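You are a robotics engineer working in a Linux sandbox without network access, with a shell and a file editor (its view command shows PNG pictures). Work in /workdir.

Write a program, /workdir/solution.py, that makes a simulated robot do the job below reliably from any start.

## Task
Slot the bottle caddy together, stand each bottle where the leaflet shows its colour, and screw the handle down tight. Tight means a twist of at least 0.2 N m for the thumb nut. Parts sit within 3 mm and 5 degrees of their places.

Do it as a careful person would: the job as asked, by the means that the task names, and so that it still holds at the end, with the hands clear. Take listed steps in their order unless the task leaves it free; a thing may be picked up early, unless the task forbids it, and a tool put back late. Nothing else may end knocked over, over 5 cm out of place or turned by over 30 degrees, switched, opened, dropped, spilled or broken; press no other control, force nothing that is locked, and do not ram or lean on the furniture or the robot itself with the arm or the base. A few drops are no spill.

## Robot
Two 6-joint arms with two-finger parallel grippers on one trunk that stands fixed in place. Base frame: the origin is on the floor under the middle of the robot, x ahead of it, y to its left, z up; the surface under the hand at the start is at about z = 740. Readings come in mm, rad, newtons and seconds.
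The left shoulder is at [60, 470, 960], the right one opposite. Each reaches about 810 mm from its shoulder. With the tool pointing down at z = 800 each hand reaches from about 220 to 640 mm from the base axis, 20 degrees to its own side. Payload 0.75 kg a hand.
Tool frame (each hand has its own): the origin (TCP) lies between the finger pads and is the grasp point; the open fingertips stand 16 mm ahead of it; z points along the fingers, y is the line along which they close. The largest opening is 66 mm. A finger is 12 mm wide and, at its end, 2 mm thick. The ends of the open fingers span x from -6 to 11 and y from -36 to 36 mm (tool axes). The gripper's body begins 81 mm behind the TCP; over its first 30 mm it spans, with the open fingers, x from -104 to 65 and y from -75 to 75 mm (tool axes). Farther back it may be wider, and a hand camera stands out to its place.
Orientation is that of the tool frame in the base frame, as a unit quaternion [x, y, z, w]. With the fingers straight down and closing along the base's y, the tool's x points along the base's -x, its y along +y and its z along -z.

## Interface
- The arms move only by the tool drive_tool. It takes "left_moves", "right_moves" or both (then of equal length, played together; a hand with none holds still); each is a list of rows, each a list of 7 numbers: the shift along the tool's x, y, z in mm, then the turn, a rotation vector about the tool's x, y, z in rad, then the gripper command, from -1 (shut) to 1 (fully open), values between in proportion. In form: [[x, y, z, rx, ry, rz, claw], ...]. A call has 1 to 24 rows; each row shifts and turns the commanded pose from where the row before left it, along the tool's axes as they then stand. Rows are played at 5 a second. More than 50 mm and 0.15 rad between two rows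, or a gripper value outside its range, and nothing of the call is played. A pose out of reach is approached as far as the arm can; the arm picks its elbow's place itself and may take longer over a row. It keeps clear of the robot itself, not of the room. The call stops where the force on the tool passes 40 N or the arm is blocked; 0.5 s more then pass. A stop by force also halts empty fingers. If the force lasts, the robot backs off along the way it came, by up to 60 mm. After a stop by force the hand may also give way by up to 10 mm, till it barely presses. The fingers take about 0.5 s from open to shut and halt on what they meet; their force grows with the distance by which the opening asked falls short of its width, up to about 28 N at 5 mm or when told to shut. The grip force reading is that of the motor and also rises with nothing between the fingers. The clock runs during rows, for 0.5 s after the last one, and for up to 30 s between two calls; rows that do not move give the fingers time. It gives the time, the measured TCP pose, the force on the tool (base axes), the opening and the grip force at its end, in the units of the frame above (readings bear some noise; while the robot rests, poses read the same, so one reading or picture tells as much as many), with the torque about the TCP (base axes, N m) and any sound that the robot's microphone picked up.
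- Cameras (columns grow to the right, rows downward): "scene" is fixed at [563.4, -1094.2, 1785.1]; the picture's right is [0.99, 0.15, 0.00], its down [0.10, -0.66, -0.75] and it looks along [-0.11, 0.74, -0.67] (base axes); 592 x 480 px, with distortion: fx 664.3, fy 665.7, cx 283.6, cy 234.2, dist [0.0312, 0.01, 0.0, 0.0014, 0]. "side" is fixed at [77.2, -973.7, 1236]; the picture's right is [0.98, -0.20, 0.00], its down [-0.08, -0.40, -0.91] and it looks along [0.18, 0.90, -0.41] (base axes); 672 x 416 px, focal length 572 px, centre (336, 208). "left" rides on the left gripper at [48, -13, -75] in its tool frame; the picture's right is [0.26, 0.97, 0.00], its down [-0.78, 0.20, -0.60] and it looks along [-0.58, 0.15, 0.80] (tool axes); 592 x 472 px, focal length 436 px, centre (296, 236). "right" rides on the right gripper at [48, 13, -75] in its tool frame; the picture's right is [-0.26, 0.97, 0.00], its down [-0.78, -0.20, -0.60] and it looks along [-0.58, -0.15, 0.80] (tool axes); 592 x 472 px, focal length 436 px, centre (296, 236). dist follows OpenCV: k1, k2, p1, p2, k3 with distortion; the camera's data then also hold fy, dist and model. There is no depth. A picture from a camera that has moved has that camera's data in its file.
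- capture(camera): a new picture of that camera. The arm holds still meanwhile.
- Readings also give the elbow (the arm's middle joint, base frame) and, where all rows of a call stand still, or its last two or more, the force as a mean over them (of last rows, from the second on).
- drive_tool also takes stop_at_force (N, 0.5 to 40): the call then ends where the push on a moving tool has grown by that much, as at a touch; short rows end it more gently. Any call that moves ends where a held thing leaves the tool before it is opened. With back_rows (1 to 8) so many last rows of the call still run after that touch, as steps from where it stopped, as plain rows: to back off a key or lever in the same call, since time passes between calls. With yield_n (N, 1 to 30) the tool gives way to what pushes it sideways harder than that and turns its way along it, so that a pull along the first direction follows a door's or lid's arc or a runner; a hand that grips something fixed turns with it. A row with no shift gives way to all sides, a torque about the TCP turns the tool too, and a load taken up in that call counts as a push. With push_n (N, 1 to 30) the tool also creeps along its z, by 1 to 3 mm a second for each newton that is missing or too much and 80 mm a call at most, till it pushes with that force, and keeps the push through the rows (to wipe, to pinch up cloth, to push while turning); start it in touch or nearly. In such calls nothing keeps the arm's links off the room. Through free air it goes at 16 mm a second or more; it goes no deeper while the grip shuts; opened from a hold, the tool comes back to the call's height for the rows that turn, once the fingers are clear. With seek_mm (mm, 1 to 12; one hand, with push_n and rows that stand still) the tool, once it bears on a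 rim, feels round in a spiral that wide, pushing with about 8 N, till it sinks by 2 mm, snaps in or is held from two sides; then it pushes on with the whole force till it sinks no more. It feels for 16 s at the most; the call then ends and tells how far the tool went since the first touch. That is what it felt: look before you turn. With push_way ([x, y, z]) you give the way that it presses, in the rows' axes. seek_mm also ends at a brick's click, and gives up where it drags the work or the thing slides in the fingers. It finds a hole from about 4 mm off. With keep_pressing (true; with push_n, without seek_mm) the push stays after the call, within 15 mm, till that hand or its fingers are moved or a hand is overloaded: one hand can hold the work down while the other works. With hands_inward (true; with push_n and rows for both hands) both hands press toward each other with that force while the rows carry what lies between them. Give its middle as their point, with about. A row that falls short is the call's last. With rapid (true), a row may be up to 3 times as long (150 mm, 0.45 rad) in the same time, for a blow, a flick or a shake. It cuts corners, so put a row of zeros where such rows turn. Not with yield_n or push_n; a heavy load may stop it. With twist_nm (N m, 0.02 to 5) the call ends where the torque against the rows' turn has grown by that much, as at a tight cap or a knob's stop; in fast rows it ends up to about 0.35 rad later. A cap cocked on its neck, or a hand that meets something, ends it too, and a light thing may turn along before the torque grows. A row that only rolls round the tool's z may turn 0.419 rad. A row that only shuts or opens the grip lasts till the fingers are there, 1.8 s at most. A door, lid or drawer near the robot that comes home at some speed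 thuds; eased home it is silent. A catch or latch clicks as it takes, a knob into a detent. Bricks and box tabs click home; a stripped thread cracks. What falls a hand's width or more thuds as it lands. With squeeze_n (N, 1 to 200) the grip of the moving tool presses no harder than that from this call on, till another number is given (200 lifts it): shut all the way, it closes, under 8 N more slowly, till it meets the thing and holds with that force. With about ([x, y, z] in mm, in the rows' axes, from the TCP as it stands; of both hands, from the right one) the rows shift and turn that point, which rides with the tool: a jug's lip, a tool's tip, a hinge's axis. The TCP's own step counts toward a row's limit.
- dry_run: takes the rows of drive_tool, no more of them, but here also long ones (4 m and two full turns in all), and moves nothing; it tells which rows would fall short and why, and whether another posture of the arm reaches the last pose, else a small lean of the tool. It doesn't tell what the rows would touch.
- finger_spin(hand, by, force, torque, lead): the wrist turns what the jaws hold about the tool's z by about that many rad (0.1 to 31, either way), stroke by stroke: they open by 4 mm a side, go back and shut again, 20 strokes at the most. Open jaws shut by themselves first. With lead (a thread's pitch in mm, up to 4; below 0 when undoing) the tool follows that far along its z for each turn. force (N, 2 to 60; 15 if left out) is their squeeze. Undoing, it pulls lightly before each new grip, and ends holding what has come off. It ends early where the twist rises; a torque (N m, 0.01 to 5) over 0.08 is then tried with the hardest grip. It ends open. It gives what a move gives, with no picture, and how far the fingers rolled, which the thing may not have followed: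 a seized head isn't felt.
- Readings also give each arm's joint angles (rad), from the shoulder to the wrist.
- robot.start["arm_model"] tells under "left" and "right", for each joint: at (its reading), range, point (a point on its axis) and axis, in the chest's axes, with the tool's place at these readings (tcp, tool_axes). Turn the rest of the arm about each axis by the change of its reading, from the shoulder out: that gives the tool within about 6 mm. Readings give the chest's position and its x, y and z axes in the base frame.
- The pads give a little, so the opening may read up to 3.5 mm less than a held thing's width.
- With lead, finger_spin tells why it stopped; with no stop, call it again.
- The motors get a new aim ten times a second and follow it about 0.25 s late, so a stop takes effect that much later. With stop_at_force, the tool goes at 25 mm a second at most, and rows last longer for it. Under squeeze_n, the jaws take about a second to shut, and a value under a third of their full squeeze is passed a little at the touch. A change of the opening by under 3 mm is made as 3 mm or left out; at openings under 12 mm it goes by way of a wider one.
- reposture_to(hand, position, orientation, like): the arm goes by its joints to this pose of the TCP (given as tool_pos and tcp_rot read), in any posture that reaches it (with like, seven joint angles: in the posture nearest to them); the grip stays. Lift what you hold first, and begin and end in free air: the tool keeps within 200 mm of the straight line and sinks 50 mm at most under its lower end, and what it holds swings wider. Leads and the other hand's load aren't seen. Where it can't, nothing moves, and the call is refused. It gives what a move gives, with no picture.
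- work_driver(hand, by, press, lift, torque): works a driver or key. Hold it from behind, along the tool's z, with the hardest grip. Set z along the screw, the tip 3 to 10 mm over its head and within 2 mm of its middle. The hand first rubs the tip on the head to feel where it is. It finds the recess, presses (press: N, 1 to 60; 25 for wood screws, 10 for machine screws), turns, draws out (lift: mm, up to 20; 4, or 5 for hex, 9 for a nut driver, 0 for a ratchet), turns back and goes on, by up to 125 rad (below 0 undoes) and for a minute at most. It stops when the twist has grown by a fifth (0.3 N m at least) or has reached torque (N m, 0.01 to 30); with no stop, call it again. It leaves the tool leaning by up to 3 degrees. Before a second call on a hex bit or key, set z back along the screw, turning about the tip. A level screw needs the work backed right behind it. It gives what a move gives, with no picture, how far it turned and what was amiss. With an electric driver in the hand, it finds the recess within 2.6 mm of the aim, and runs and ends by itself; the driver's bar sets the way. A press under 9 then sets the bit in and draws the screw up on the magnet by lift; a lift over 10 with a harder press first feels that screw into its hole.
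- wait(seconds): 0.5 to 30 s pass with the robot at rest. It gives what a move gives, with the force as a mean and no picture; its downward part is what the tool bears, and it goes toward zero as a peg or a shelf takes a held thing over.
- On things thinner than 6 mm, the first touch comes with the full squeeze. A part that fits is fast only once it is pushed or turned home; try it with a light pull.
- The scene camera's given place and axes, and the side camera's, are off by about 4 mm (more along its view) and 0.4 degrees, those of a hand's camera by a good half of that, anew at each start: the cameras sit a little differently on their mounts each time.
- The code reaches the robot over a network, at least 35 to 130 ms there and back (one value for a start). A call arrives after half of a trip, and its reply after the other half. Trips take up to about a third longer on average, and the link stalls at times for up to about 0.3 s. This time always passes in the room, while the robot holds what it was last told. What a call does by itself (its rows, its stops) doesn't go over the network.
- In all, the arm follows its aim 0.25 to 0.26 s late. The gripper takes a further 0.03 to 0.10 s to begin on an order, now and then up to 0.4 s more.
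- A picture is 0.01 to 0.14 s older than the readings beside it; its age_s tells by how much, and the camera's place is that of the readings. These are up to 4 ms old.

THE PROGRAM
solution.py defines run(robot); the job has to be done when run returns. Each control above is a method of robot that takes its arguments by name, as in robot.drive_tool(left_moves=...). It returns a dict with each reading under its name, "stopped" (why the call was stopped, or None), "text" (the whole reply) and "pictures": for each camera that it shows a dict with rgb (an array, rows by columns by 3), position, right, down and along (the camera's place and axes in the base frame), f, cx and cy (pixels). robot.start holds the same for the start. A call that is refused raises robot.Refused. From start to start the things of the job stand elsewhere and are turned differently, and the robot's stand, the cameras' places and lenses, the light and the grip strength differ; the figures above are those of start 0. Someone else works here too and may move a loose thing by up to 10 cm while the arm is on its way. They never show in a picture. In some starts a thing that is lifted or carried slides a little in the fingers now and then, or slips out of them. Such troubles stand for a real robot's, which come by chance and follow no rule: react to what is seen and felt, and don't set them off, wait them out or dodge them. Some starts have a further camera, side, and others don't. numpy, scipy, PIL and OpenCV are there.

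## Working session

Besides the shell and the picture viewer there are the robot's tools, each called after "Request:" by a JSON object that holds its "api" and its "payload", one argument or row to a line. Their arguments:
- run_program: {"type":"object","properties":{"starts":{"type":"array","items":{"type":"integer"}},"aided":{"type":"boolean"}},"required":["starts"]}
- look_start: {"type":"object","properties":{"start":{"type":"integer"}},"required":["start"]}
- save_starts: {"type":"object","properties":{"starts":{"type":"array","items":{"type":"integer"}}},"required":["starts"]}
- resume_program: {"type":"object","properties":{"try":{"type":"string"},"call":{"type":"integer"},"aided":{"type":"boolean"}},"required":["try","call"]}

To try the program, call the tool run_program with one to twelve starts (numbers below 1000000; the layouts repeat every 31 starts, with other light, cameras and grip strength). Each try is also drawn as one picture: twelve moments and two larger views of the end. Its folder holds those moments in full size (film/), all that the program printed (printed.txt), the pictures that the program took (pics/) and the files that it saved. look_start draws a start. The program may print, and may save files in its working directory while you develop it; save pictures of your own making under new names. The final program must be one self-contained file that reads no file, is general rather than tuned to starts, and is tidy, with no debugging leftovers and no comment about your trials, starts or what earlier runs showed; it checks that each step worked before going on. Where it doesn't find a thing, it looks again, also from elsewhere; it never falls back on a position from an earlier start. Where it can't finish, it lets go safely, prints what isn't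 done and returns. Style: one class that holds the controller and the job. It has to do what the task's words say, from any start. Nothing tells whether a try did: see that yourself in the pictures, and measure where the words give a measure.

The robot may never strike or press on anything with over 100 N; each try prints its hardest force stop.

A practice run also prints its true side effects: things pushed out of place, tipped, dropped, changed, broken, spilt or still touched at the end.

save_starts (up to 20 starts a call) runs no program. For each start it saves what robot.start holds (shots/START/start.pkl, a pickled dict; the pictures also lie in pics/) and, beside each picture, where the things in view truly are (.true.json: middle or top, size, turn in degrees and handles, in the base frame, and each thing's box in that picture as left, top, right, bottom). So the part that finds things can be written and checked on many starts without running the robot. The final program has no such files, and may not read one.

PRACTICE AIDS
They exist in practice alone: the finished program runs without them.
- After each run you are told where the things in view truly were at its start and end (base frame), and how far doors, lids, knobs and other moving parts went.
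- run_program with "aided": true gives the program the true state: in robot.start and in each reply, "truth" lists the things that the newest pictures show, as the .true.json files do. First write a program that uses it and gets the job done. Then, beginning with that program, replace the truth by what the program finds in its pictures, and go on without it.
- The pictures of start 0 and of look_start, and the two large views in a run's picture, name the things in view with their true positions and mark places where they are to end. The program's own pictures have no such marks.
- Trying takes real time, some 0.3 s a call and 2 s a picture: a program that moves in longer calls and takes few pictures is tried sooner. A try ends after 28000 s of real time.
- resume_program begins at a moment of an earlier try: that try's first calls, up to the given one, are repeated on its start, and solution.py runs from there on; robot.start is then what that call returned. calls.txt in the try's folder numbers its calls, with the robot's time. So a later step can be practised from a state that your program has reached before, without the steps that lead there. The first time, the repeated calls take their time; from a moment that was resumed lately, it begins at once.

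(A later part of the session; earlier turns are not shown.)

```bash
cd /workdir && cat > /tmp/a.py <<'E'
import pickle, json, numpy as np, cv2, glob
for st in range(40):
    s=pickle.load(open(f'shots/{st}/start.pkl','rb'))
    T={}
    for f in glob.glob(f'shots/{st}/pics/*.true.json'):
        for t in json.load(open(f))['things']:
            T[(t['name'],tuple(t['centre']))]=t
    print('==',st, list(s['pictures']), s['left_tool_pos'], s['right_tool_pos'], s['chest position'], s['pictures']['scene']['position'])
    for k in sorted(T):
        t=T[k]
        if st<4 or 'bottle' not in k[0] and 'board' not in k[0] or 'stand' in k[0]:
            print('   ',t['name'],t['centre'],t['size'],t['yaw'],t['foot_top_z'])
E
python3 /tmp/a.py
```

```text
== 0 ['scene', 'right', 'left', 'side'] [306.0, 178.0, 1099.1] [335.4, -106.2, 1036.5] [-0.0, 0.2, 960.2] [  563.4 -1094.2  1785.1]
    bitter stubby bottle [228.0, -113.0, 812.0] [57.0, 56.0, 145.0] 144.0 [740.0, 885.0]
    bitter stubby bottle [408.0, -333.0, 812.0] [57.0, 56.0, 145.0] 175.0 [740.0, 885.0]
    board stand [426.0, 326.0, 751.0] [140.0, 184.0, 22.0] -132.0 [740.0, 762.0]
    caddy frame [486.0, 37.0, 834.0] [234.0, 164.0, 188.0] -19.0 [740.0, 928.0]
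    cider stubby bottle [286.0, -319.0, 812.0] [57.0, 56.0, 145.0] 32.0 [740.0, 885.0]
    cider stubby bottle [302.0, -194.0, 812.0] [57.0, 56.0, 145.0] 152.0 [740.0, 885.0]
    cross board [455.0, 300.0, 779.0] [164.0, 6.0, 62.0] -132.0 [748.0, 810.0]
    cross board [483.0, 274.0, 779.0] [164.0, 6.0, 62.0] -132.0 [748.0, 810.0]
    ginger stubby bottle [271.0, -481.0, 812.0] [57.0, 56.0, 145.0] 110.0 [740.0, 885.0]
    ginger stubby bottle [467.0, -221.0, 812.0] [57.0, 56.0, 145.0] 164.0 [740.0, 885.0]
    handle bar [570.0, 298.0, 747.0] [248.0, 24.0, 15.0] -104.0 [740.0, 755.0]
    middle board [426.0, 326.0, 779.0] [209.0, 6.0, 62.0] -132.0 [748.0, 810.0]
    side board [370.0, 377.0, 779.0] [209.0, 6.0, 62.0] -132.0 [748.0, 810.0]
    side board [398.0, 351.0, 779.0] [209.0, 6.0, 62.0] -132.0 [748.0, 810.0]
    thumb nut [259.0, 109.0, 747.0] [26.0, 26.0, 14.0] 87.0 [740.0, 754.0]
    thumb nut [411.0, -115.0, 747.0] [26.0, 26.0, 14.0] 161.0 [740.0, 754.0]
== 1 ['scene', 'right', 'left', 'side'] [407.1, 332.7, 1079.2] [341.0, -86.1, 987.9] [-0.1, -0.1, 960.0] [ -42.1 -545.1 2068.1]
    bitter stubby bottle [448.0, -134.0, 812.0] [57.0, 56.0, 145.0] 160.0 [740.0, 885.0]
    bitter stubby bottle [558.0, -200.0, 812.0] [57.0, 56.0, 145.0] 99.0 [740.0, 885.0]
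    board stand [368.0, 407.0, 751.0] [140.0, 184.0, 22.0] -92.0 [740.0, 762.0]
    caddy frame [442.0, 146.0, 834.0] [234.0, 164.0, 188.0] -90.0 [740.0, 928.0]
    cider stubby bottle [322.0, -235.0, 812.0] [57.0, 56.0, 145.0] -107.0 [740.0, 885.0]
    cider stubby bottle [508.0, -352.0, 812.0] [57.0, 56.0, 145.0] -96.0 [740.0, 885.0]
    cross board [406.0, 406.0, 779.0] [164.0, 6.0, 62.0] -92.0 [748.0, 810.0]
    cross board [444.0, 405.0, 779.0] [164.0, 6.0, 62.0] -92.0 [748.0, 810.0]
    ginger stubby bottle [329.0, -363.0, 812.0] [57.0, 56.0, 145.0] -166.0 [740.0, 885.0]
    ginger stubby bottle [358.0, -145.0, 812.0] [57.0, 56.0, 145.0] 90.0 [740.0, 885.0]
    handle bar [562.0, 393.0, 747.0] [248.0, 24.0, 15.0] -84.0 [740.0, 755.0]
    middle board [368.0, 407.0, 779.0] [209.0, 6.0, 62.0] -92.0 [748.0, 810.0]
    side board [292.0, 410.0, 779.0] [209.0, 6.0, 62.0] -92.0 [748.0, 810.0]
    side board [330.0, 408.0, 779.0] [209.0, 6.0, 62.0] -92.0 [748.0, 810.0]
    thumb nut [276.0, 94.0, 747.0] [26.0, 26.0, 14.0] 23.0 [740.0, 754.0]
    thumb nut [602.0, 194.0, 747.0] [26.0, 26.0, 14.0] -56.0 [740.0, 754.0]
== 2 ['scene', 'right', 'left', 'side'] [322.6, 448.4, 1078.3] [351.7, -11.7, 988.8] [0.0, -0.0, 959.9] [ 777.2 -491.9 1596.1]
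    bitter stubby bottle [277.0, -155.0, 812.0] [57.0, 56.0, 145.0] -8.0 [740.0, 885.0]
    bitter stubby bottle [395.0, -239.0, 812.0] [57.0, 56.0, 145.0] -18.0 [740.0, 885.0]
    board stand [361.0, 483.0, 751.0] [140.0, 184.0, 22.0] -81.0 [740.0, 762.0]
    caddy frame [479.0, 170.0, 834.0] [234.0, 164.0, 188.0] -59.0 [740.0, 928.0]
    cider stubby bottle [310.0, -7.0, 812.0] [57.0, 56.0, 145.0] 5.0 [740.0, 885.0]
    cider stubby bottle [607.0, -273.0, 812.0] [57.0, 56.0, 145.0] -109.0 [740.0, 885.0]
    cross board [398.0, 489.0, 779.0] [164.0, 6.0, 62.0] -81.0 [748.0, 810.0]
    cross board [436.0, 495.0, 779.0] [164.0, 6.0, 62.0] -81.0 [748.0, 810.0]
    ginger stubby bottle [505.0, -194.0, 812.0] [57.0, 56.0, 145.0] 7.0 [740.0, 885.0]
    ginger stubby bottle [590.0, -32.0, 812.0] [57.0, 56.0, 145.0] 40.0 [740.0, 885.0]
    handle bar [503.0, 506.0, 747.0] [248.0, 24.0, 15.0] -92.0 [740.0, 755.0]
    middle board [361.0, 483.0, 779.0] [209.0, 6.0, 62.0] -81.0 [748.0, 810.0]
    side board [286.0, 471.0, 779.0] [209.0, 6.0, 62.0] -81.0 [748.0, 810.0]
    side board [323.0, 477.0, 779.0] [209.0, 6.0, 62.0] -81.0 [748.0, 810.0]
    thumb nut [234.0, 403.0, 747.0] [26.0, 26.0, 14.0] 140.0 [740.0, 754.0]
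    thumb nut [415.0, -143.0, 747.0] [26.0, 26.0, 14.0] -121.0 [740.0, 754.0]
== 3 ['scene', 'right', 'left', 'side'] [323.8, 477.4, 1047.5] [352.9, 3.0, 988.9] [-0.0, 0.0, 960.1] [   38.9 -1133.7  2103.9]
    bitter stubby bottle [389.0, -74.0, 812.0] [57.0, 56.0, 145.0] -106.0 [740.0, 885.0]
    bitter stubby bottle [570.0, -296.0, 812.0] [57.0, 56.0, 145.0] -128.0 [740.0, 885.0]
    board stand [320.0, 480.0, 751.0] [140.0, 184.0, 22.0] -77.0 [740.0, 762.0]
    caddy frame [485.0, 244.0, 834.0] [234.0, 164.0, 188.0] 103.0 [740.0, 928.0]
    cider stubby bottle [301.0, 205.0, 812.0] [57.0, 56.0, 145.0] 164.0 [740.0, 885.0]
    cider stubby bottle [465.0, -192.0, 812.0] [57.0, 56.0, 145.0] -141.0 [740.0, 885.0]
    cross board [357.0, 489.0, 779.0] [164.0, 6.0, 62.0] -77.0 [748.0, 810.0]
    cross board [394.0, 497.0, 779.0] [164.0, 6.0, 62.0] -77.0 [748.0, 810.0]
    ginger stubby bottle [338.0, 117.0, 812.0] [57.0, 56.0, 145.0] -139.0 [740.0, 885.0]
    ginger stubby bottle [539.0, -3.0, 812.0] [57.0, 56.0, 145.0] 98.0 [740.0, 885.0]
    handle bar [468.0, 580.0, 747.0] [248.0, 24.0, 15.0] -62.0 [740.0, 755.0]
    middle board [320.0, 480.0, 779.0] [209.0, 6.0, 62.0] -77.0 [748.0, 810.0]
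    side board [246.0, 462.0, 779.0] [209.0, 6.0, 62.0] -77.0 [748.0, 810.0]
    side board [283.0, 471.0, 779.0] [209.0, 6.0, 62.0] -77.0 [748.0, 810.0]
    thumb nut [317.0, -66.0, 747.0] [26.0, 26.0, 14.0] -162.0 [740.0, 754.0]
    thumb nut [590.0, 112.0, 747.0] [26.0, 26.0, 14.0] -98.0 [740.0, 754.0]
== 4 ['scene', 'right', 'left', 'side'] [351.0, 311.8, 1016.0] [283.7, -49.7, 1058.7] [-0.1, -0.2, 960.0] [ 644.1 -548.6 1654.1]
    board stand [301.0, 374.0, 751.0] [140.0, 184.0, 22.0] -104.0 [740.0, 762.0]
    caddy frame [441.0, 127.0, 834.0] [234.0, 164.0, 188.0] -101.0 [740.0, 928.0]
    handle bar [460.0, 425.0, 747.0] [248.0, 24.0, 15.0] 103.0 [740.0, 755.0]
    thumb nut [236.0, 83.0, 747.0] [26.0, 26.0, 14.0] 137.0 [740.0, 754.0]
    thumb nut [306.0, -211.0, 747.0] [26.0, 26.0, 14.0] -15.0 [740.0, 754.0]
== 5 ['scene', 'right', 'left', 'side'] [338.7, 97.8, 1016.2] [309.7, -169.6, 1067.4] [0.1, 0.0, 960.0] [ 609.4 -796.9 1592.1]
    board stand [460.0, 195.0, 751.0] [140.0, 184.0, 22.0] -117.0 [740.0, 762.0]
    caddy frame [489.0, -119.0, 834.0] [234.0, 164.0, 188.0] -104.0 [740.0, 928.0]
    handle bar [649.0, 214.0, 747.0] [248.0, 24.0, 15.0] 91.0 [740.0, 755.0]
    thumb nut [339.0, -192.0, 747.0] [26.0, 26.0, 14.0] 153.0 [740.0, 754.0]
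    thumb nut [356.0, -137.0, 747.0] [26.0, 26.0, 14.0] 61.0 [740.0, 754.0]
== 6 ['scene', 'right', 'left', 'side'] [273.4, 94.1, 1053.6] [369.8, -192.7, 1011.7] [0.0, -0.1, 959.9] [ 873.9 -678.9 1637.3]
    board stand [406.0, 254.0, 751.0] [140.0, 184.0, 22.0] -89.0 [740.0, 762.0]
    caddy frame [510.0, -20.0, 834.0] [234.0, 164.0, 188.0] -136.0 [740.0, 928.0]
    handle bar [588.0, 277.0, 747.0] [248.0, 24.0, 15.0] -82.0 [740.0, 755.0]
    thumb nut [320.0, -93.0, 747.0] [26.0, 26.0, 14.0] -40.0 [740.0, 754.0]
    thumb nut [330.0, 11.0, 747.0] [26.0, 26.0, 14.0] -135.0 [740.0, 754.0]
== 7 ['scene', 'right', 'left', 'side'] [394.6, 218.1, 1016.8] [323.0, -141.2, 989.2] [0.0, 0.2, 960.1] [ 780.6  488.  1617.7]
    board stand [355.0, 294.0, 751.0] [140.0, 184.0, 22.0] -85.0 [740.0, 762.0]
    caddy frame [458.0, -24.0, 834.0] [234.0, 164.0, 188.0] -86.0 [740.0, 928.0]
    handle bar [544.0, 263.0, 747.0] [248.0, 24.0, 15.0] -85.0 [740.0, 755.0]
    thumb nut [276.0, 109.0, 747.0] [26.0, 26.0, 14.0] -36.0 [740.0, 754.0]
    thumb nut [574.0, 78.0, 747.0] [26.0, 26.0, 14.0] -166.0 [740.0, 754.0]
== 8 ['scene', 'right', 'left', 'side'] [395.4, 408.6, 1048.5] [347.7, -49.3, 988.6] [0.0, 0.0, 960.1] [ -473.8 -1150.   2063. ]
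    caddy frame [390.0, 40.0, 834.0] [234.0, 164.0, 188.0] -90.0 [740.0, 928.0]
    handle bar [453.0, 428.0, 747.0] [248.0, 24.0, 15.0] 91.0 [740.0, 755.0]
    leaflet [584.0, 455.0, 873.0] [420.0, 193.0, 265.0] -89.0 [740.0, 1005.0]
    thumb nut [227.0, -70.0, 747.0] [26.0, 26.0, 14.0] -117.0 [740.0, 754.0]
    thumb nut [522.0, -24.0, 747.0] [26.0, 26.0, 14.0] 143.0 [740.0, 754.0]
== 9 ['scene', 'right', 'left', 'side'] [345.8, 68.2, 1012.8] [424.5, -300.5, 1017.5] [0.1, 0.0, 960.0] [-441.3 -887.  2209.9]
    board stand [480.0, 176.0, 751.0] [140.0, 184.0, 22.0] -108.0 [740.0, 762.0]
    caddy frame [508.0, -108.0, 834.0] [234.0, 164.0, 188.0] -176.0 [740.0, 928.0]
    handle bar [683.0, 285.0, 747.0] [248.0, 24.0, 15.0] -90.0 [740.0, 755.0]
    thumb nut [348.0, 53.0, 747.0] [26.0, 26.0, 14.0] 40.0 [740.0, 754.0]
    thumb nut [352.0, -292.0, 747.0] [26.0, 26.0, 14.0] -87.0 [740.0, 754.0]
== 10 ['scene', 'right', 'left', 'side'] [320.4, 148.8, 1059.1] [320.7, -147.0, 1057.0] [-0.0, 0.2, 960.0] [  50.8 -480.9 1712. ]
    board stand [488.0, 282.0, 751.0] [140.0, 184.0, 22.0] -116.0 [740.0, 762.0]
    caddy frame [544.0, -16.0, 834.0] [234.0, 164.0, 188.0] -166.0 [740.0, 928.0]
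    handle bar [715.0, 300.0, 747.0] [248.0, 24.0, 15.0] 88.0 [740.0, 755.0]
    thumb nut [412.0, -155.0, 747.0] [26.0, 26.0, 14.0] 175.0 [740.0, 754.0]
    thumb nut [490.0, -181.0, 747.0] [26.0, 26.0, 14.0] 78.0 [740.0, 754.0]
== 11 ['scene', 'right', 'left', 'side'] [310.3, 170.4, 1065.6] [337.8, -97.9, 1026.9] [-0.0, -0.1, 960.0] [ 610.9 -735.2 1506.5]
    board stand [373.0, 347.0, 751.0] [140.0, 184.0, 22.0] -72.0 [740.0, 762.0]
    caddy frame [549.0, -20.0, 834.0] [234.0, 164.0, 188.0] 11.0 [740.0, 928.0]
    handle bar [507.0, 387.0, 747.0] [248.0, 24.0, 15.0] -86.0 [740.0, 755.0]
    thumb nut [314.0, 144.0, 747.0] [26.0, 26.0, 14.0] 83.0 [740.0, 754.0]
    thumb nut [690.0, -147.0, 747.0] [26.0, 26.0, 14.0] -176.0 [740.0, 754.0]
== 12 ['scene', 'right', 'left', 'side'] [340.3, 91.3, 1027.3] [298.8, -189.3, 1089.3] [-0.1, -0.1, 960.1] [  228.1 -1567.9  1863.5]
    board stand [331.0, 185.0, 751.0] [140.0, 184.0, 22.0] -78.0 [740.0, 762.0]
    caddy frame [580.0, -68.0, 834.0] [234.0, 164.0, 188.0] 169.0 [740.0, 928.0]
    handle bar [513.0, 293.0, 747.0] [248.0, 24.0, 15.0] 99.0 [740.0, 755.0]
    thumb nut [246.0, -248.0, 747.0] [26.0, 26.0, 14.0] 130.0 [740.0, 754.0]
    thumb nut [287.0, -378.0, 747.0] [26.0, 26.0, 14.0] -172.0 [740.0, 754.0]
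== 13 ['scene', 'right', 'left', 'side'] [362.5, 207.1, 1055.5] [261.4, -123.9, 1086.8] [-0.1, 0.1, 960.0] [ 202.3  581.7 1714.6]
    board stand [474.0, 314.0, 751.0] [140.0, 184.0, 22.0] -110.0 [740.0, 762.0]
    caddy frame [471.0, -13.0, 834.0] [234.0, 164.0, 188.0] 80.0 [740.0, 928.0]
    handle bar [663.0, 255.0, 747.0] [248.0, 24.0, 15.0] -103.0 [740.0, 755.0]
    thumb nut [332.0, 102.0, 747.0] [26.0, 26.0, 14.0] -110.0 [740.0, 754.0]
    thumb nut [617.0, 57.0, 747.0] [26.0, 26.0, 14.0] 109.0 [740.0, 754.0]
== 14 ['scene', 'right', 'left', 'side'] [311.0, 168.7, 1059.2] [340.0, -88.6, 989.5] [-0.1, 0.1, 960.0] [ 895.7 -525.9 1539. ]
    board stand [384.0, 342.0, 751.0] [140.0, 184.0, 22.0] -94.0 [740.0, 762.0]
    caddy frame [459.0, 141.0, 834.0] [234.0, 164.0, 188.0] 4.0 [740.0, 928.0]
    handle bar [610.0, 395.0, 747.0] [248.0, 24.0, 15.0] 106.0 [740.0, 755.0]
    thumb nut [333.0, -47.0, 747.0] [26.0, 26.0, 14.0] 8.0 [740.0, 754.0]
    thumb nut [478.0, -146.0, 747.0] [26.0, 26.0, 14.0] -6.0 [740.0, 754.0]
== 15 ['scene', 'right', 'left', 'side'] [359.9, 212.6, 1042.6] [354.9, -679.6, 980.5] [-0.0, 0.1, 959.9] [ 625.8 -899.9 1623.7]
    caddy frame [601.0, 55.0, 834.0] [234.0, 164.0, 188.0] -74.0 [740.0, 928.0]
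    handle bar [671.0, 330.0, 747.0] [248.0, 24.0, 15.0] -88.0 [740.0, 755.0]
    stave [356.0, -917.0, 788.0] [24.0, 9.0, 80.0] -93.0 [748.0, 828.0]
    thumb nut [448.0, -5.0, 747.0] [26.0, 26.0, 14.0] -115.0 [740.0, 754.0]
    thumb nut [573.0, 239.0, 747.0] [26.0, 26.0, 14.0] -15.0 [740.0, 754.0]
== 16 ['scene', 'right', 'left', 'side'] [263.9, 117.2, 1069.7] [350.1, -227.2, 1060.8] [0.1, 0.0, 959.9] [  91.4  512.  1696.4]
    board stand [410.0, 269.0, 751.0] [140.0, 184.0, 22.0] -111.0 [740.0, 762.0]
    caddy frame [468.0, -35.0, 834.0] [234.0, 164.0, 188.0] 76.0 [740.0, 928.0]
    handle bar [551.0, 230.0, 747.0] [248.0, 24.0, 15.0] -102.0 [740.0, 755.0]
    thumb nut [249.0, -57.0, 747.0] [26.0, 26.0, 14.0] -66.0 [740.0, 754.0]
    thumb nut [363.0, 97.0, 747.0] [26.0, 26.0, 14.0] 160.0 [740.0, 754.0]
== 17 ['scene', 'right', 'left', 'side'] [260.3, 127.0, 1073.3] [277.1, -79.4, 1063.8] [0.1, 0.2, 960.0] [  34.5 -843.6 1458.5]
    board stand [305.0, 315.0, 751.0] [140.0, 184.0, 22.0] -72.0 [740.0, 762.0]
    caddy frame [514.0, 61.0, 834.0] [234.0, 164.0, 188.0] 108.0 [740.0, 928.0]
    handle bar [498.0, 417.0, 747.0] [248.0, 24.0, 15.0] -85.0 [740.0, 755.0]
    thumb nut [310.0, 131.0, 747.0] [26.0, 26.0, 14.0] 52.0 [740.0, 754.0]
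    thumb nut [368.0, -39.0, 747.0] [26.0, 26.0, 14.0] 49.0 [740.0, 754.0]
== 18 ['scene', 'right', 'left', 'side'] [347.0, 58.2, 988.8] [343.9, -237.4, 1054.8] [0.1, -0.1, 960.1] [-437.3 -545.3 1465.3]
    board stand [495.0, 236.0, 751.0] [140.0, 184.0, 22.0] -88.0 [740.0, 762.0]
    caddy frame [522.0, -112.0, 834.0] [234.0, 164.0, 188.0] 42.0 [740.0, 928.0]
    handle bar [623.0, 170.0, 747.0] [248.0, 24.0, 15.0] -100.0 [740.0, 755.0]
    thumb nut [365.0, -10.0, 747.0] [26.0, 26.0, 14.0] 106.0 [740.0, 754.0]
    thumb nut [500.0, 87.0, 747.0] [26.0, 26.0, 14.0] -131.0 [740.0, 754.0]
== 19 ['scene', 'right', 'left', 'side'] [262.1, 122.9, 1073.7] [340.0, -92.5, 1043.9] [0.0, -0.0, 960.0] [  688.8 -1085.6  1720.5]
    board stand [416.0, 303.0, 751.0] [140.0, 184.0, 22.0] -93.0 [740.0, 762.0]
    caddy frame [443.0, 38.0, 834.0] [234.0, 164.0, 188.0] -92.0 [740.0, 928.0]
    handle bar [597.0, 251.0, 747.0] [248.0, 24.0, 15.0] 84.0 [740.0, 755.0]
    thumb nut [273.0, 292.0, 747.0] [26.0, 26.0, 14.0] -62.0 [740.0, 754.0]
    thumb nut [289.0, 76.0, 747.0] [26.0, 26.0, 14.0] -18.0 [740.0, 754.0]
== 20 ['scene', 'right', 'left', 'side'] [318.9, 151.7, 1065.4] [334.9, -107.4, 1012.0] [0.0, -0.0, 960.0] [  544.7 -1115.8  1689.4]
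    board stand [386.0, 300.0, 751.0] [140.0, 184.0, 22.0] -98.0 [740.0, 762.0]
    caddy frame [431.0, -19.0, 834.0] [234.0, 164.0, 188.0] 155.0 [740.0, 928.0]
    handle bar [626.0, 276.0, 747.0] [248.0, 24.0, 15.0] 123.0 [740.0, 755.0]
    thumb nut [377.0, 166.0, 747.0] [26.0, 26.0, 14.0] 75.0 [740.0, 754.0]
    thumb nut [560.0, 142.0, 747.0] [26.0, 26.0, 14.0] -69.0 [740.0, 754.0]
== 21 ['scene', 'right', 'left', 'side'] [279.4, 71.9, 1070.2] [298.0, -189.1, 1104.2] [0.1, 0.1, 960.1] [ 753.9 -800.6 1417.9]
    board stand [405.0, 236.0, 751.0] [140.0, 184.0, 22.0] -112.0 [740.0, 762.0]
    caddy frame [501.0, 1.0, 834.0] [234.0, 164.0, 188.0] -164.0 [740.0, 928.0]
    handle bar [544.0, 268.0, 747.0] [248.0, 24.0, 15.0] -88.0 [740.0, 755.0]
    thumb nut [256.0, 185.0, 747.0] [26.0, 26.0, 14.0] 54.0 [740.0, 754.0]
    thumb nut [345.0, -221.0, 747.0] [26.0, 26.0, 14.0] 59.0 [740.0, 754.0]
== 22 ['scene', 'right', 'left', 'side'] [357.4, 216.4, 1048.9] [373.1, -653.0, 1025.6] [-0.1, -0.1, 959.7] [ 144.1 -716.9 1724. ]
    board stand [346.0, 420.0, 751.0] [140.0, 184.0, 22.0] -76.0 [740.0, 762.0]
    caddy frame [471.0, 131.0, 834.0] [234.0, 164.0, 188.0] 112.0 [740.0, 928.0]
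    handle bar [533.0, 439.0, 747.0] [248.0, 24.0, 15.0] 76.0 [740.0, 755.0]
    thumb nut [389.0, 286.0, 747.0] [26.0, 26.0, 14.0] 128.0 [740.0, 754.0]
    thumb nut [677.0, 320.0, 747.0] [26.0, 26.0, 14.0] 98.0 [740.0, 754.0]
== 23 ['scene', 'right', 'left', 'side'] [342.1, 84.4, 1038.6] [352.7, -223.4, 1061.8] [0.1, -0.0, 960.0] [  50.5 -735.3 2010.6]
    board stand [417.0, 178.0, 751.0] [140.0, 184.0, 22.0] -75.0 [740.0, 762.0]
    caddy frame [597.0, -43.0, 834.0] [234.0, 164.0, 188.0] 12.0 [740.0, 928.0]
    handle bar [558.0, 312.0, 747.0] [248.0, 24.0, 15.0] 90.0 [740.0, 755.0]
    thumb nut [358.0, 11.0, 747.0] [26.0, 26.0, 14.0] -129.0 [740.0, 754.0]
    thumb nut [559.0, 128.0, 747.0] [26.0, 26.0, 14.0] 157.0 [740.0, 754.0]
== 24 ['scene', 'right', 'left', 'side'] [389.8, 263.9, 1019.3] [280.2, -66.5, 1059.3] [-0.1, 0.1, 959.9] [ 123.8 -686.7 1412.8]
    board stand [421.0, 364.0, 751.0] [140.0, 184.0, 22.0] -86.0 [740.0, 762.0]
    caddy frame [529.0, 130.0, 834.0] [234.0, 164.0, 188.0] 4.0 [740.0, 928.0]
    handle bar [555.0, 470.0, 747.0] [248.0, 24.0, 15.0] -89.0 [740.0, 755.0]
    thumb nut [303.0, 178.0, 747.0] [26.0, 26.0, 14.0] -120.0 [740.0, 754.0]
    thumb nut [516.0, -174.0, 747.0] [26.0, 26.0, 14.0] -12.0 [740.0, 754.0]
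== 25 ['scene', 'right', 'left', 'side'] [318.3, 153.5, 1023.5] [272.2, -94.9, 1069.6] [0.0, -0.0, 959.9] [ 698.  -647.1 1563.8]
    board stand [308.0, 362.0, 751.0] [140.0, 184.0, 22.0] -86.0 [740.0, 762.0]
    caddy frame [549.0, -40.0, 834.0] [234.0, 164.0, 188.0] -5.0 [740.0, 928.0]
    handle bar [542.0, 318.0, 747.0] [248.0, 24.0, 15.0] -124.0 [740.0, 755.0]
    thumb nut [340.0, 85.0, 747.0] [26.0, 26.0, 14.0] -9.0 [740.0, 754.0]
    thumb nut [568.0, 167.0, 747.0] [26.0, 26.0, 14.0] -76.0 [740.0, 754.0]
== 26 ['scene', 'right', 'left', 'side'] [317.9, 153.7, 1042.1] [331.7, -118.9, 1044.9] [-0.1, 0.0, 960.0] [ 213.2 -766.5 1521.9]
    board stand [526.0, 300.0, 751.0] [140.0, 184.0, 22.0] -94.0 [740.0, 762.0]
    caddy frame [488.0, 69.0, 834.0] [234.0, 164.0, 188.0] -16.0 [740.0, 928.0]
    handle bar [684.0, 281.0, 747.0] [248.0, 24.0, 15.0] 90.0 [740.0, 755.0]
    thumb nut [285.0, -116.0, 747.0] [26.0, 26.0, 14.0] -11.0 [740.0, 754.0]
    thumb nut [380.0, -121.0, 747.0] [26.0, 26.0, 14.0] 28.0 [740.0, 754.0]
== 27 ['scene', 'right', 'left', 'side'] [342.2, 240.3, 1093.6] [282.8, -56.5, 1067.0] [-0.1, -0.0, 960.0] [ -29.5 -346.9 1659.9]
    board stand [453.0, 381.0, 751.0] [140.0, 184.0, 22.0] -104.0 [740.0, 762.0]
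    caddy frame [540.0, 119.0, 834.0] [234.0, 164.0, 188.0] -15.0 [740.0, 928.0]
    handle bar [688.0, 429.0, 747.0] [248.0, 24.0, 15.0] 97.0 [740.0, 755.0]
    thumb nut [301.0, 347.0, 747.0] [26.0, 26.0, 14.0] -24.0 [740.0, 754.0]
    thumb nut [322.0, 215.0, 747.0] [26.0, 26.0, 14.0] -26.0 [740.0, 754.0]
== 28 ['scene', 'right', 'left', 'side'] [349.2, 228.7, 1038.1] [273.9, -89.3, 1052.7] [0.1, -0.0, 960.1] [ 867.8  432.6 1745.6]
    board stand [487.0, 328.0, 751.0] [140.0, 184.0, 22.0] -95.0 [740.0, 762.0]
    caddy frame [535.0, 34.0, 834.0] [234.0, 164.0, 188.0] 171.0 [740.0, 928.0]
    handle bar [668.0, 364.0, 747.0] [248.0, 24.0, 15.0] 88.0 [740.0, 755.0]
    thumb nut [378.0, 79.0, 747.0] [26.0, 26.0, 14.0] 149.0 [740.0, 754.0]
    thumb nut [428.0, -107.0, 747.0] [26.0, 26.0, 14.0] -48.0 [740.0, 754.0]
== 29 ['scene', 'right', 'left', 'side'] [320.9, 147.2, 1023.4] [279.2, -70.5, 1072.2] [0.1, 0.0, 960.1] [ 818.2 -823.8 1941.4]
    board stand [364.0, 317.0, 751.0] [140.0, 184.0, 22.0] -80.0 [740.0, 762.0]
    caddy frame [435.0, 27.0, 834.0] [234.0, 164.0, 188.0] -84.0 [740.0, 928.0]
    handle bar [544.0, 213.0, 747.0] [248.0, 24.0, 15.0] -86.0 [740.0, 755.0]
    thumb nut [457.0, -284.0, 747.0] [26.0, 26.0, 14.0] 45.0 [740.0, 754.0]
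    thumb nut [612.0, 35.0, 747.0] [26.0, 26.0, 14.0] -173.0 [740.0, 754.0]
== 30 ['scene', 'right', 'left', 'side'] [380.9, 169.3, 990.4] [259.4, -127.3, 1077.0] [0.2, -0.1, 959.9] [ 807.5 -781.2 1575.6]
    board stand [449.0, 251.0, 751.0] [140.0, 184.0, 22.0] -99.0 [740.0, 762.0]
    caddy frame [503.0, -15.0, 834.0] [234.0, 164.0, 188.0] 20.0 [740.0, 928.0]
    handle bar [598.0, 315.0, 747.0] [248.0, 24.0, 15.0] 90.0 [740.0, 755.0]
    thumb nut [283.0, -91.0, 747.0] [26.0, 26.0, 14.0] -70.0 [740.0, 754.0]
    thumb nut [323.0, 134.0, 747.0] [26.0, 26.0, 14.0] -81.0 [740.0, 754.0]
== 31 ['scene', 'right', 'left', 'side'] [338.7, 245.8, 1093.3] [270.8, -98.7, 1072.3] [-0.0, 0.0, 960.0] [-542.8  834.  1647.5]
    board stand [427.0, 325.0, 751.0] [140.0, 184.0, 22.0] -132.0 [740.0, 762.0]
    caddy frame [486.0, 36.0, 834.0] [234.0, 164.0, 188.0] -19.0 [740.0, 928.0]
    handle bar [570.0, 298.0, 747.0] [248.0, 24.0, 15.0] -104.0 [740.0, 755.0]
    thumb nut [259.0, 108.0, 747.0] [26.0, 26.0, 14.0] 87.0 [740.0, 754.0]
    thumb nut [411.0, -115.0, 747.0] [26.0, 26.0, 14.0] 161.0 [740.0, 754.0]
== 32 ['scene', 'right', 'left', 'side'] [344.1, 237.1, 1036.1] [277.0, -79.4, 1055.0] [-0.0, 0.1, 960.1] [ -229.1 -1219.2  1947.6]
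    board stand [368.0, 407.0, 751.0] [140.0, 184.0, 22.0] -92.0 [740.0, 762.0]
    caddy frame [442.0, 146.0, 834.0] [234.0, 164.0, 188.0] -90.0 [740.0, 928.0]
    handle bar [562.0, 393.0, 747.0] [248.0, 24.0, 15.0] -84.0 [740.0, 755.0]
    thumb nut [276.0, 94.0, 747.0] [26.0, 26.0, 14.0] 23.0 [740.0, 754.0]
    thumb nut [602.0, 194.0, 747.0] [26.0, 26.0, 14.0] -56.0 [740.0, 754.0]
== 33 ['scene', 'right', 'left', 'side'] [282.2, 378.9, 1085.8] [287.3, 12.3, 989.2] [-0.0, 0.0, 959.9] [  -86.9 -1083.7  2144.7]
    board stand [361.0, 483.0, 751.0] [140.0, 184.0, 22.0] -81.0 [740.0, 762.0]
    caddy frame [479.0, 170.0, 834.0] [234.0, 164.0, 188.0] -59.0 [740.0, 928.0]
    handle bar [503.0, 506.0, 747.0] [248.0, 24.0, 15.0] -92.0 [740.0, 755.0]
    thumb nut [234.0, 403.0, 747.0] [26.0, 26.0, 14.0] 140.0 [740.0, 754.0]
    thumb nut [415.0, -143.0, 747.0] [26.0, 26.0, 14.0] -121.0 [740.0, 754.0]
== 34 ['scene', 'right', 'left', 'side'] [311.8, 370.5, 1094.8] [287.3, 24.3, 988.8] [-0.3, -0.1, 960.1] [ -150.7 -1163.5  1994.1]
    board stand [320.0, 480.0, 751.0] [140.0, 184.0, 22.0] -77.0 [740.0, 762.0]
    caddy frame [485.0, 244.0, 834.0] [234.0, 164.0, 188.0] 103.0 [740.0, 928.0]
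    handle bar [468.0, 580.0, 747.0] [248.0, 24.0, 15.0] -62.0 [740.0, 755.0]
    thumb nut [317.0, -66.0, 747.0] [26.0, 26.0, 14.0] -162.0 [740.0, 754.0]
    thumb nut [590.0, 112.0, 747.0] [26.0, 26.0, 14.0] -98.0 [740.0, 754.0]
== 35 ['scene', 'right', 'left', 'side'] [403.6, 296.3, 1074.1] [286.5, -27.7, 1045.9] [-0.1, -0.1, 960.2] [  53.2  562.  1723.6]
    board stand [301.0, 374.0, 751.0] [140.0, 184.0, 22.0] -104.0 [740.0, 762.0]
    caddy frame [441.0, 127.0, 834.0] [234.0, 164.0, 188.0] -101.0 [740.0, 928.0]
    handle bar [460.0, 425.0, 747.0] [248.0, 24.0, 15.0] 103.0 [740.0, 755.0]
    thumb nut [236.0, 83.0, 747.0] [26.0, 26.0, 14.0] 137.0 [740.0, 754.0]
    thumb nut [306.0, -211.0, 747.0] [26.0, 26.0, 14.0] -15.0 [740.0, 754.0]
== 36 ['scene', 'right', 'left', 'side'] [341.5, 86.2, 989.0] [307.2, -173.9, 1072.0] [0.0, -0.0, 960.1] [ -24.1  576.9 1987.5]
    board stand [461.0, 195.0, 751.0] [140.0, 184.0, 22.0] -117.0 [740.0, 762.0]
    caddy frame [489.0, -120.0, 834.0] [234.0, 164.0, 188.0] -104.0 [740.0, 928.0]
    handle bar [649.0, 214.0, 747.0] [248.0, 24.0, 15.0] 91.0 [740.0, 755.0]
    thumb nut [339.0, -193.0, 747.0] [26.0, 26.0, 14.0] 153.0 [740.0, 754.0]
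    thumb nut [356.0, -138.0, 747.0] [26.0, 26.0, 14.0] 60.0 [740.0, 754.0]
== 37 ['scene', 'right', 'left', 'side'] [337.7, 100.4, 989.7] [364.3, -203.3, 1032.6] [-0.0, 0.0, 960.0] [  102.2 -1190.4  1680. ]
    board stand [406.0, 254.0, 751.0] [140.0, 184.0, 22.0] -89.0 [740.0, 762.0]
    caddy frame [510.0, -20.0, 834.0] [234.0, 164.0, 188.0] -136.0 [740.0, 928.0]
    handle bar [588.0, 277.0, 747.0] [248.0, 24.0, 15.0] -82.0 [740.0, 755.0]
    thumb nut [320.0, -93.0, 747.0] [26.0, 26.0, 14.0] -40.0 [740.0, 754.0]
    thumb nut [330.0, 11.0, 747.0] [26.0, 26.0, 14.0] -135.0 [740.0, 754.0]
== 38 ['scene', 'right', 'left', 'side'] [333.4, 114.2, 989.1] [261.2, -123.0, 1080.6] [-0.1, -0.1, 960.0] [ 422.  -867.  1445.6]
    board stand [355.0, 294.0, 751.0] [140.0, 184.0, 22.0] -85.0 [740.0, 762.0]
    caddy frame [458.0, -24.0, 834.0] [234.0, 164.0, 188.0] -86.0 [740.0, 928.0]
    handle bar [544.0, 263.0, 747.0] [248.0, 24.0, 15.0] -85.0 [740.0, 755.0]
    thumb nut [276.0, 109.0, 747.0] [26.0, 26.0, 14.0] -36.0 [740.0, 754.0]
    thumb nut [574.0, 78.0, 747.0] [26.0, 26.0, 14.0] -166.0 [740.0, 754.0]
== 39 ['scene', 'right', 'left', 'side'] [399.1, 380.3, 1071.9] [352.0, 0.0, 987.6] [-0.1, -0.0, 959.9] [-146.  -817.7 1961.5]
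    caddy frame [390.0, 40.0, 834.0] [234.0, 164.0, 188.0] -90.0 [740.0, 928.0]
    handle bar [453.0, 428.0, 747.0] [248.0, 24.0, 15.0] 91.0 [740.0, 755.0]
    leaflet [584.0, 455.0, 873.0] [420.0, 193.0, 265.0] -89.0 [740.0, 1005.0]
    thumb nut [227.0, -70.0, 747.0] [26.0, 26.0, 14.0] -117.0 [740.0, 754.0]
    thumb nut [522.0, -24.0, 747.0] [26.0, 26.0, 14.0] 143.0 [740.0, 754.0]
```

```bash
cd /workdir && mkdir -p view && cat > /tmp/b.py <<'E'
import pickle, json, numpy as np, cv2, glob,sys
for k in range(0,36,12):
    ims=[]
    for st in range(k,k+12):
        s=pickle.load(open(f'shots/{st}/start.pkl','rb'))
        im=s['pictures']['scene']['rgb'][:,:,::-1].copy()
        im=cv2.resize(im,(500,400),interpolation=cv2.INTER_AREA)
        cv2.putText(im,str(st),(5,25),0,0.9,(0,255,255),2)
        ims.append(im)
    cv2.imwrite(f'view/scenes{k}.png',np.vstack([np.hstack(ims[i:i+4]) for i in range(0,12,4)]))
E
python3 /tmp/b.py
```

```text
(no output)
```

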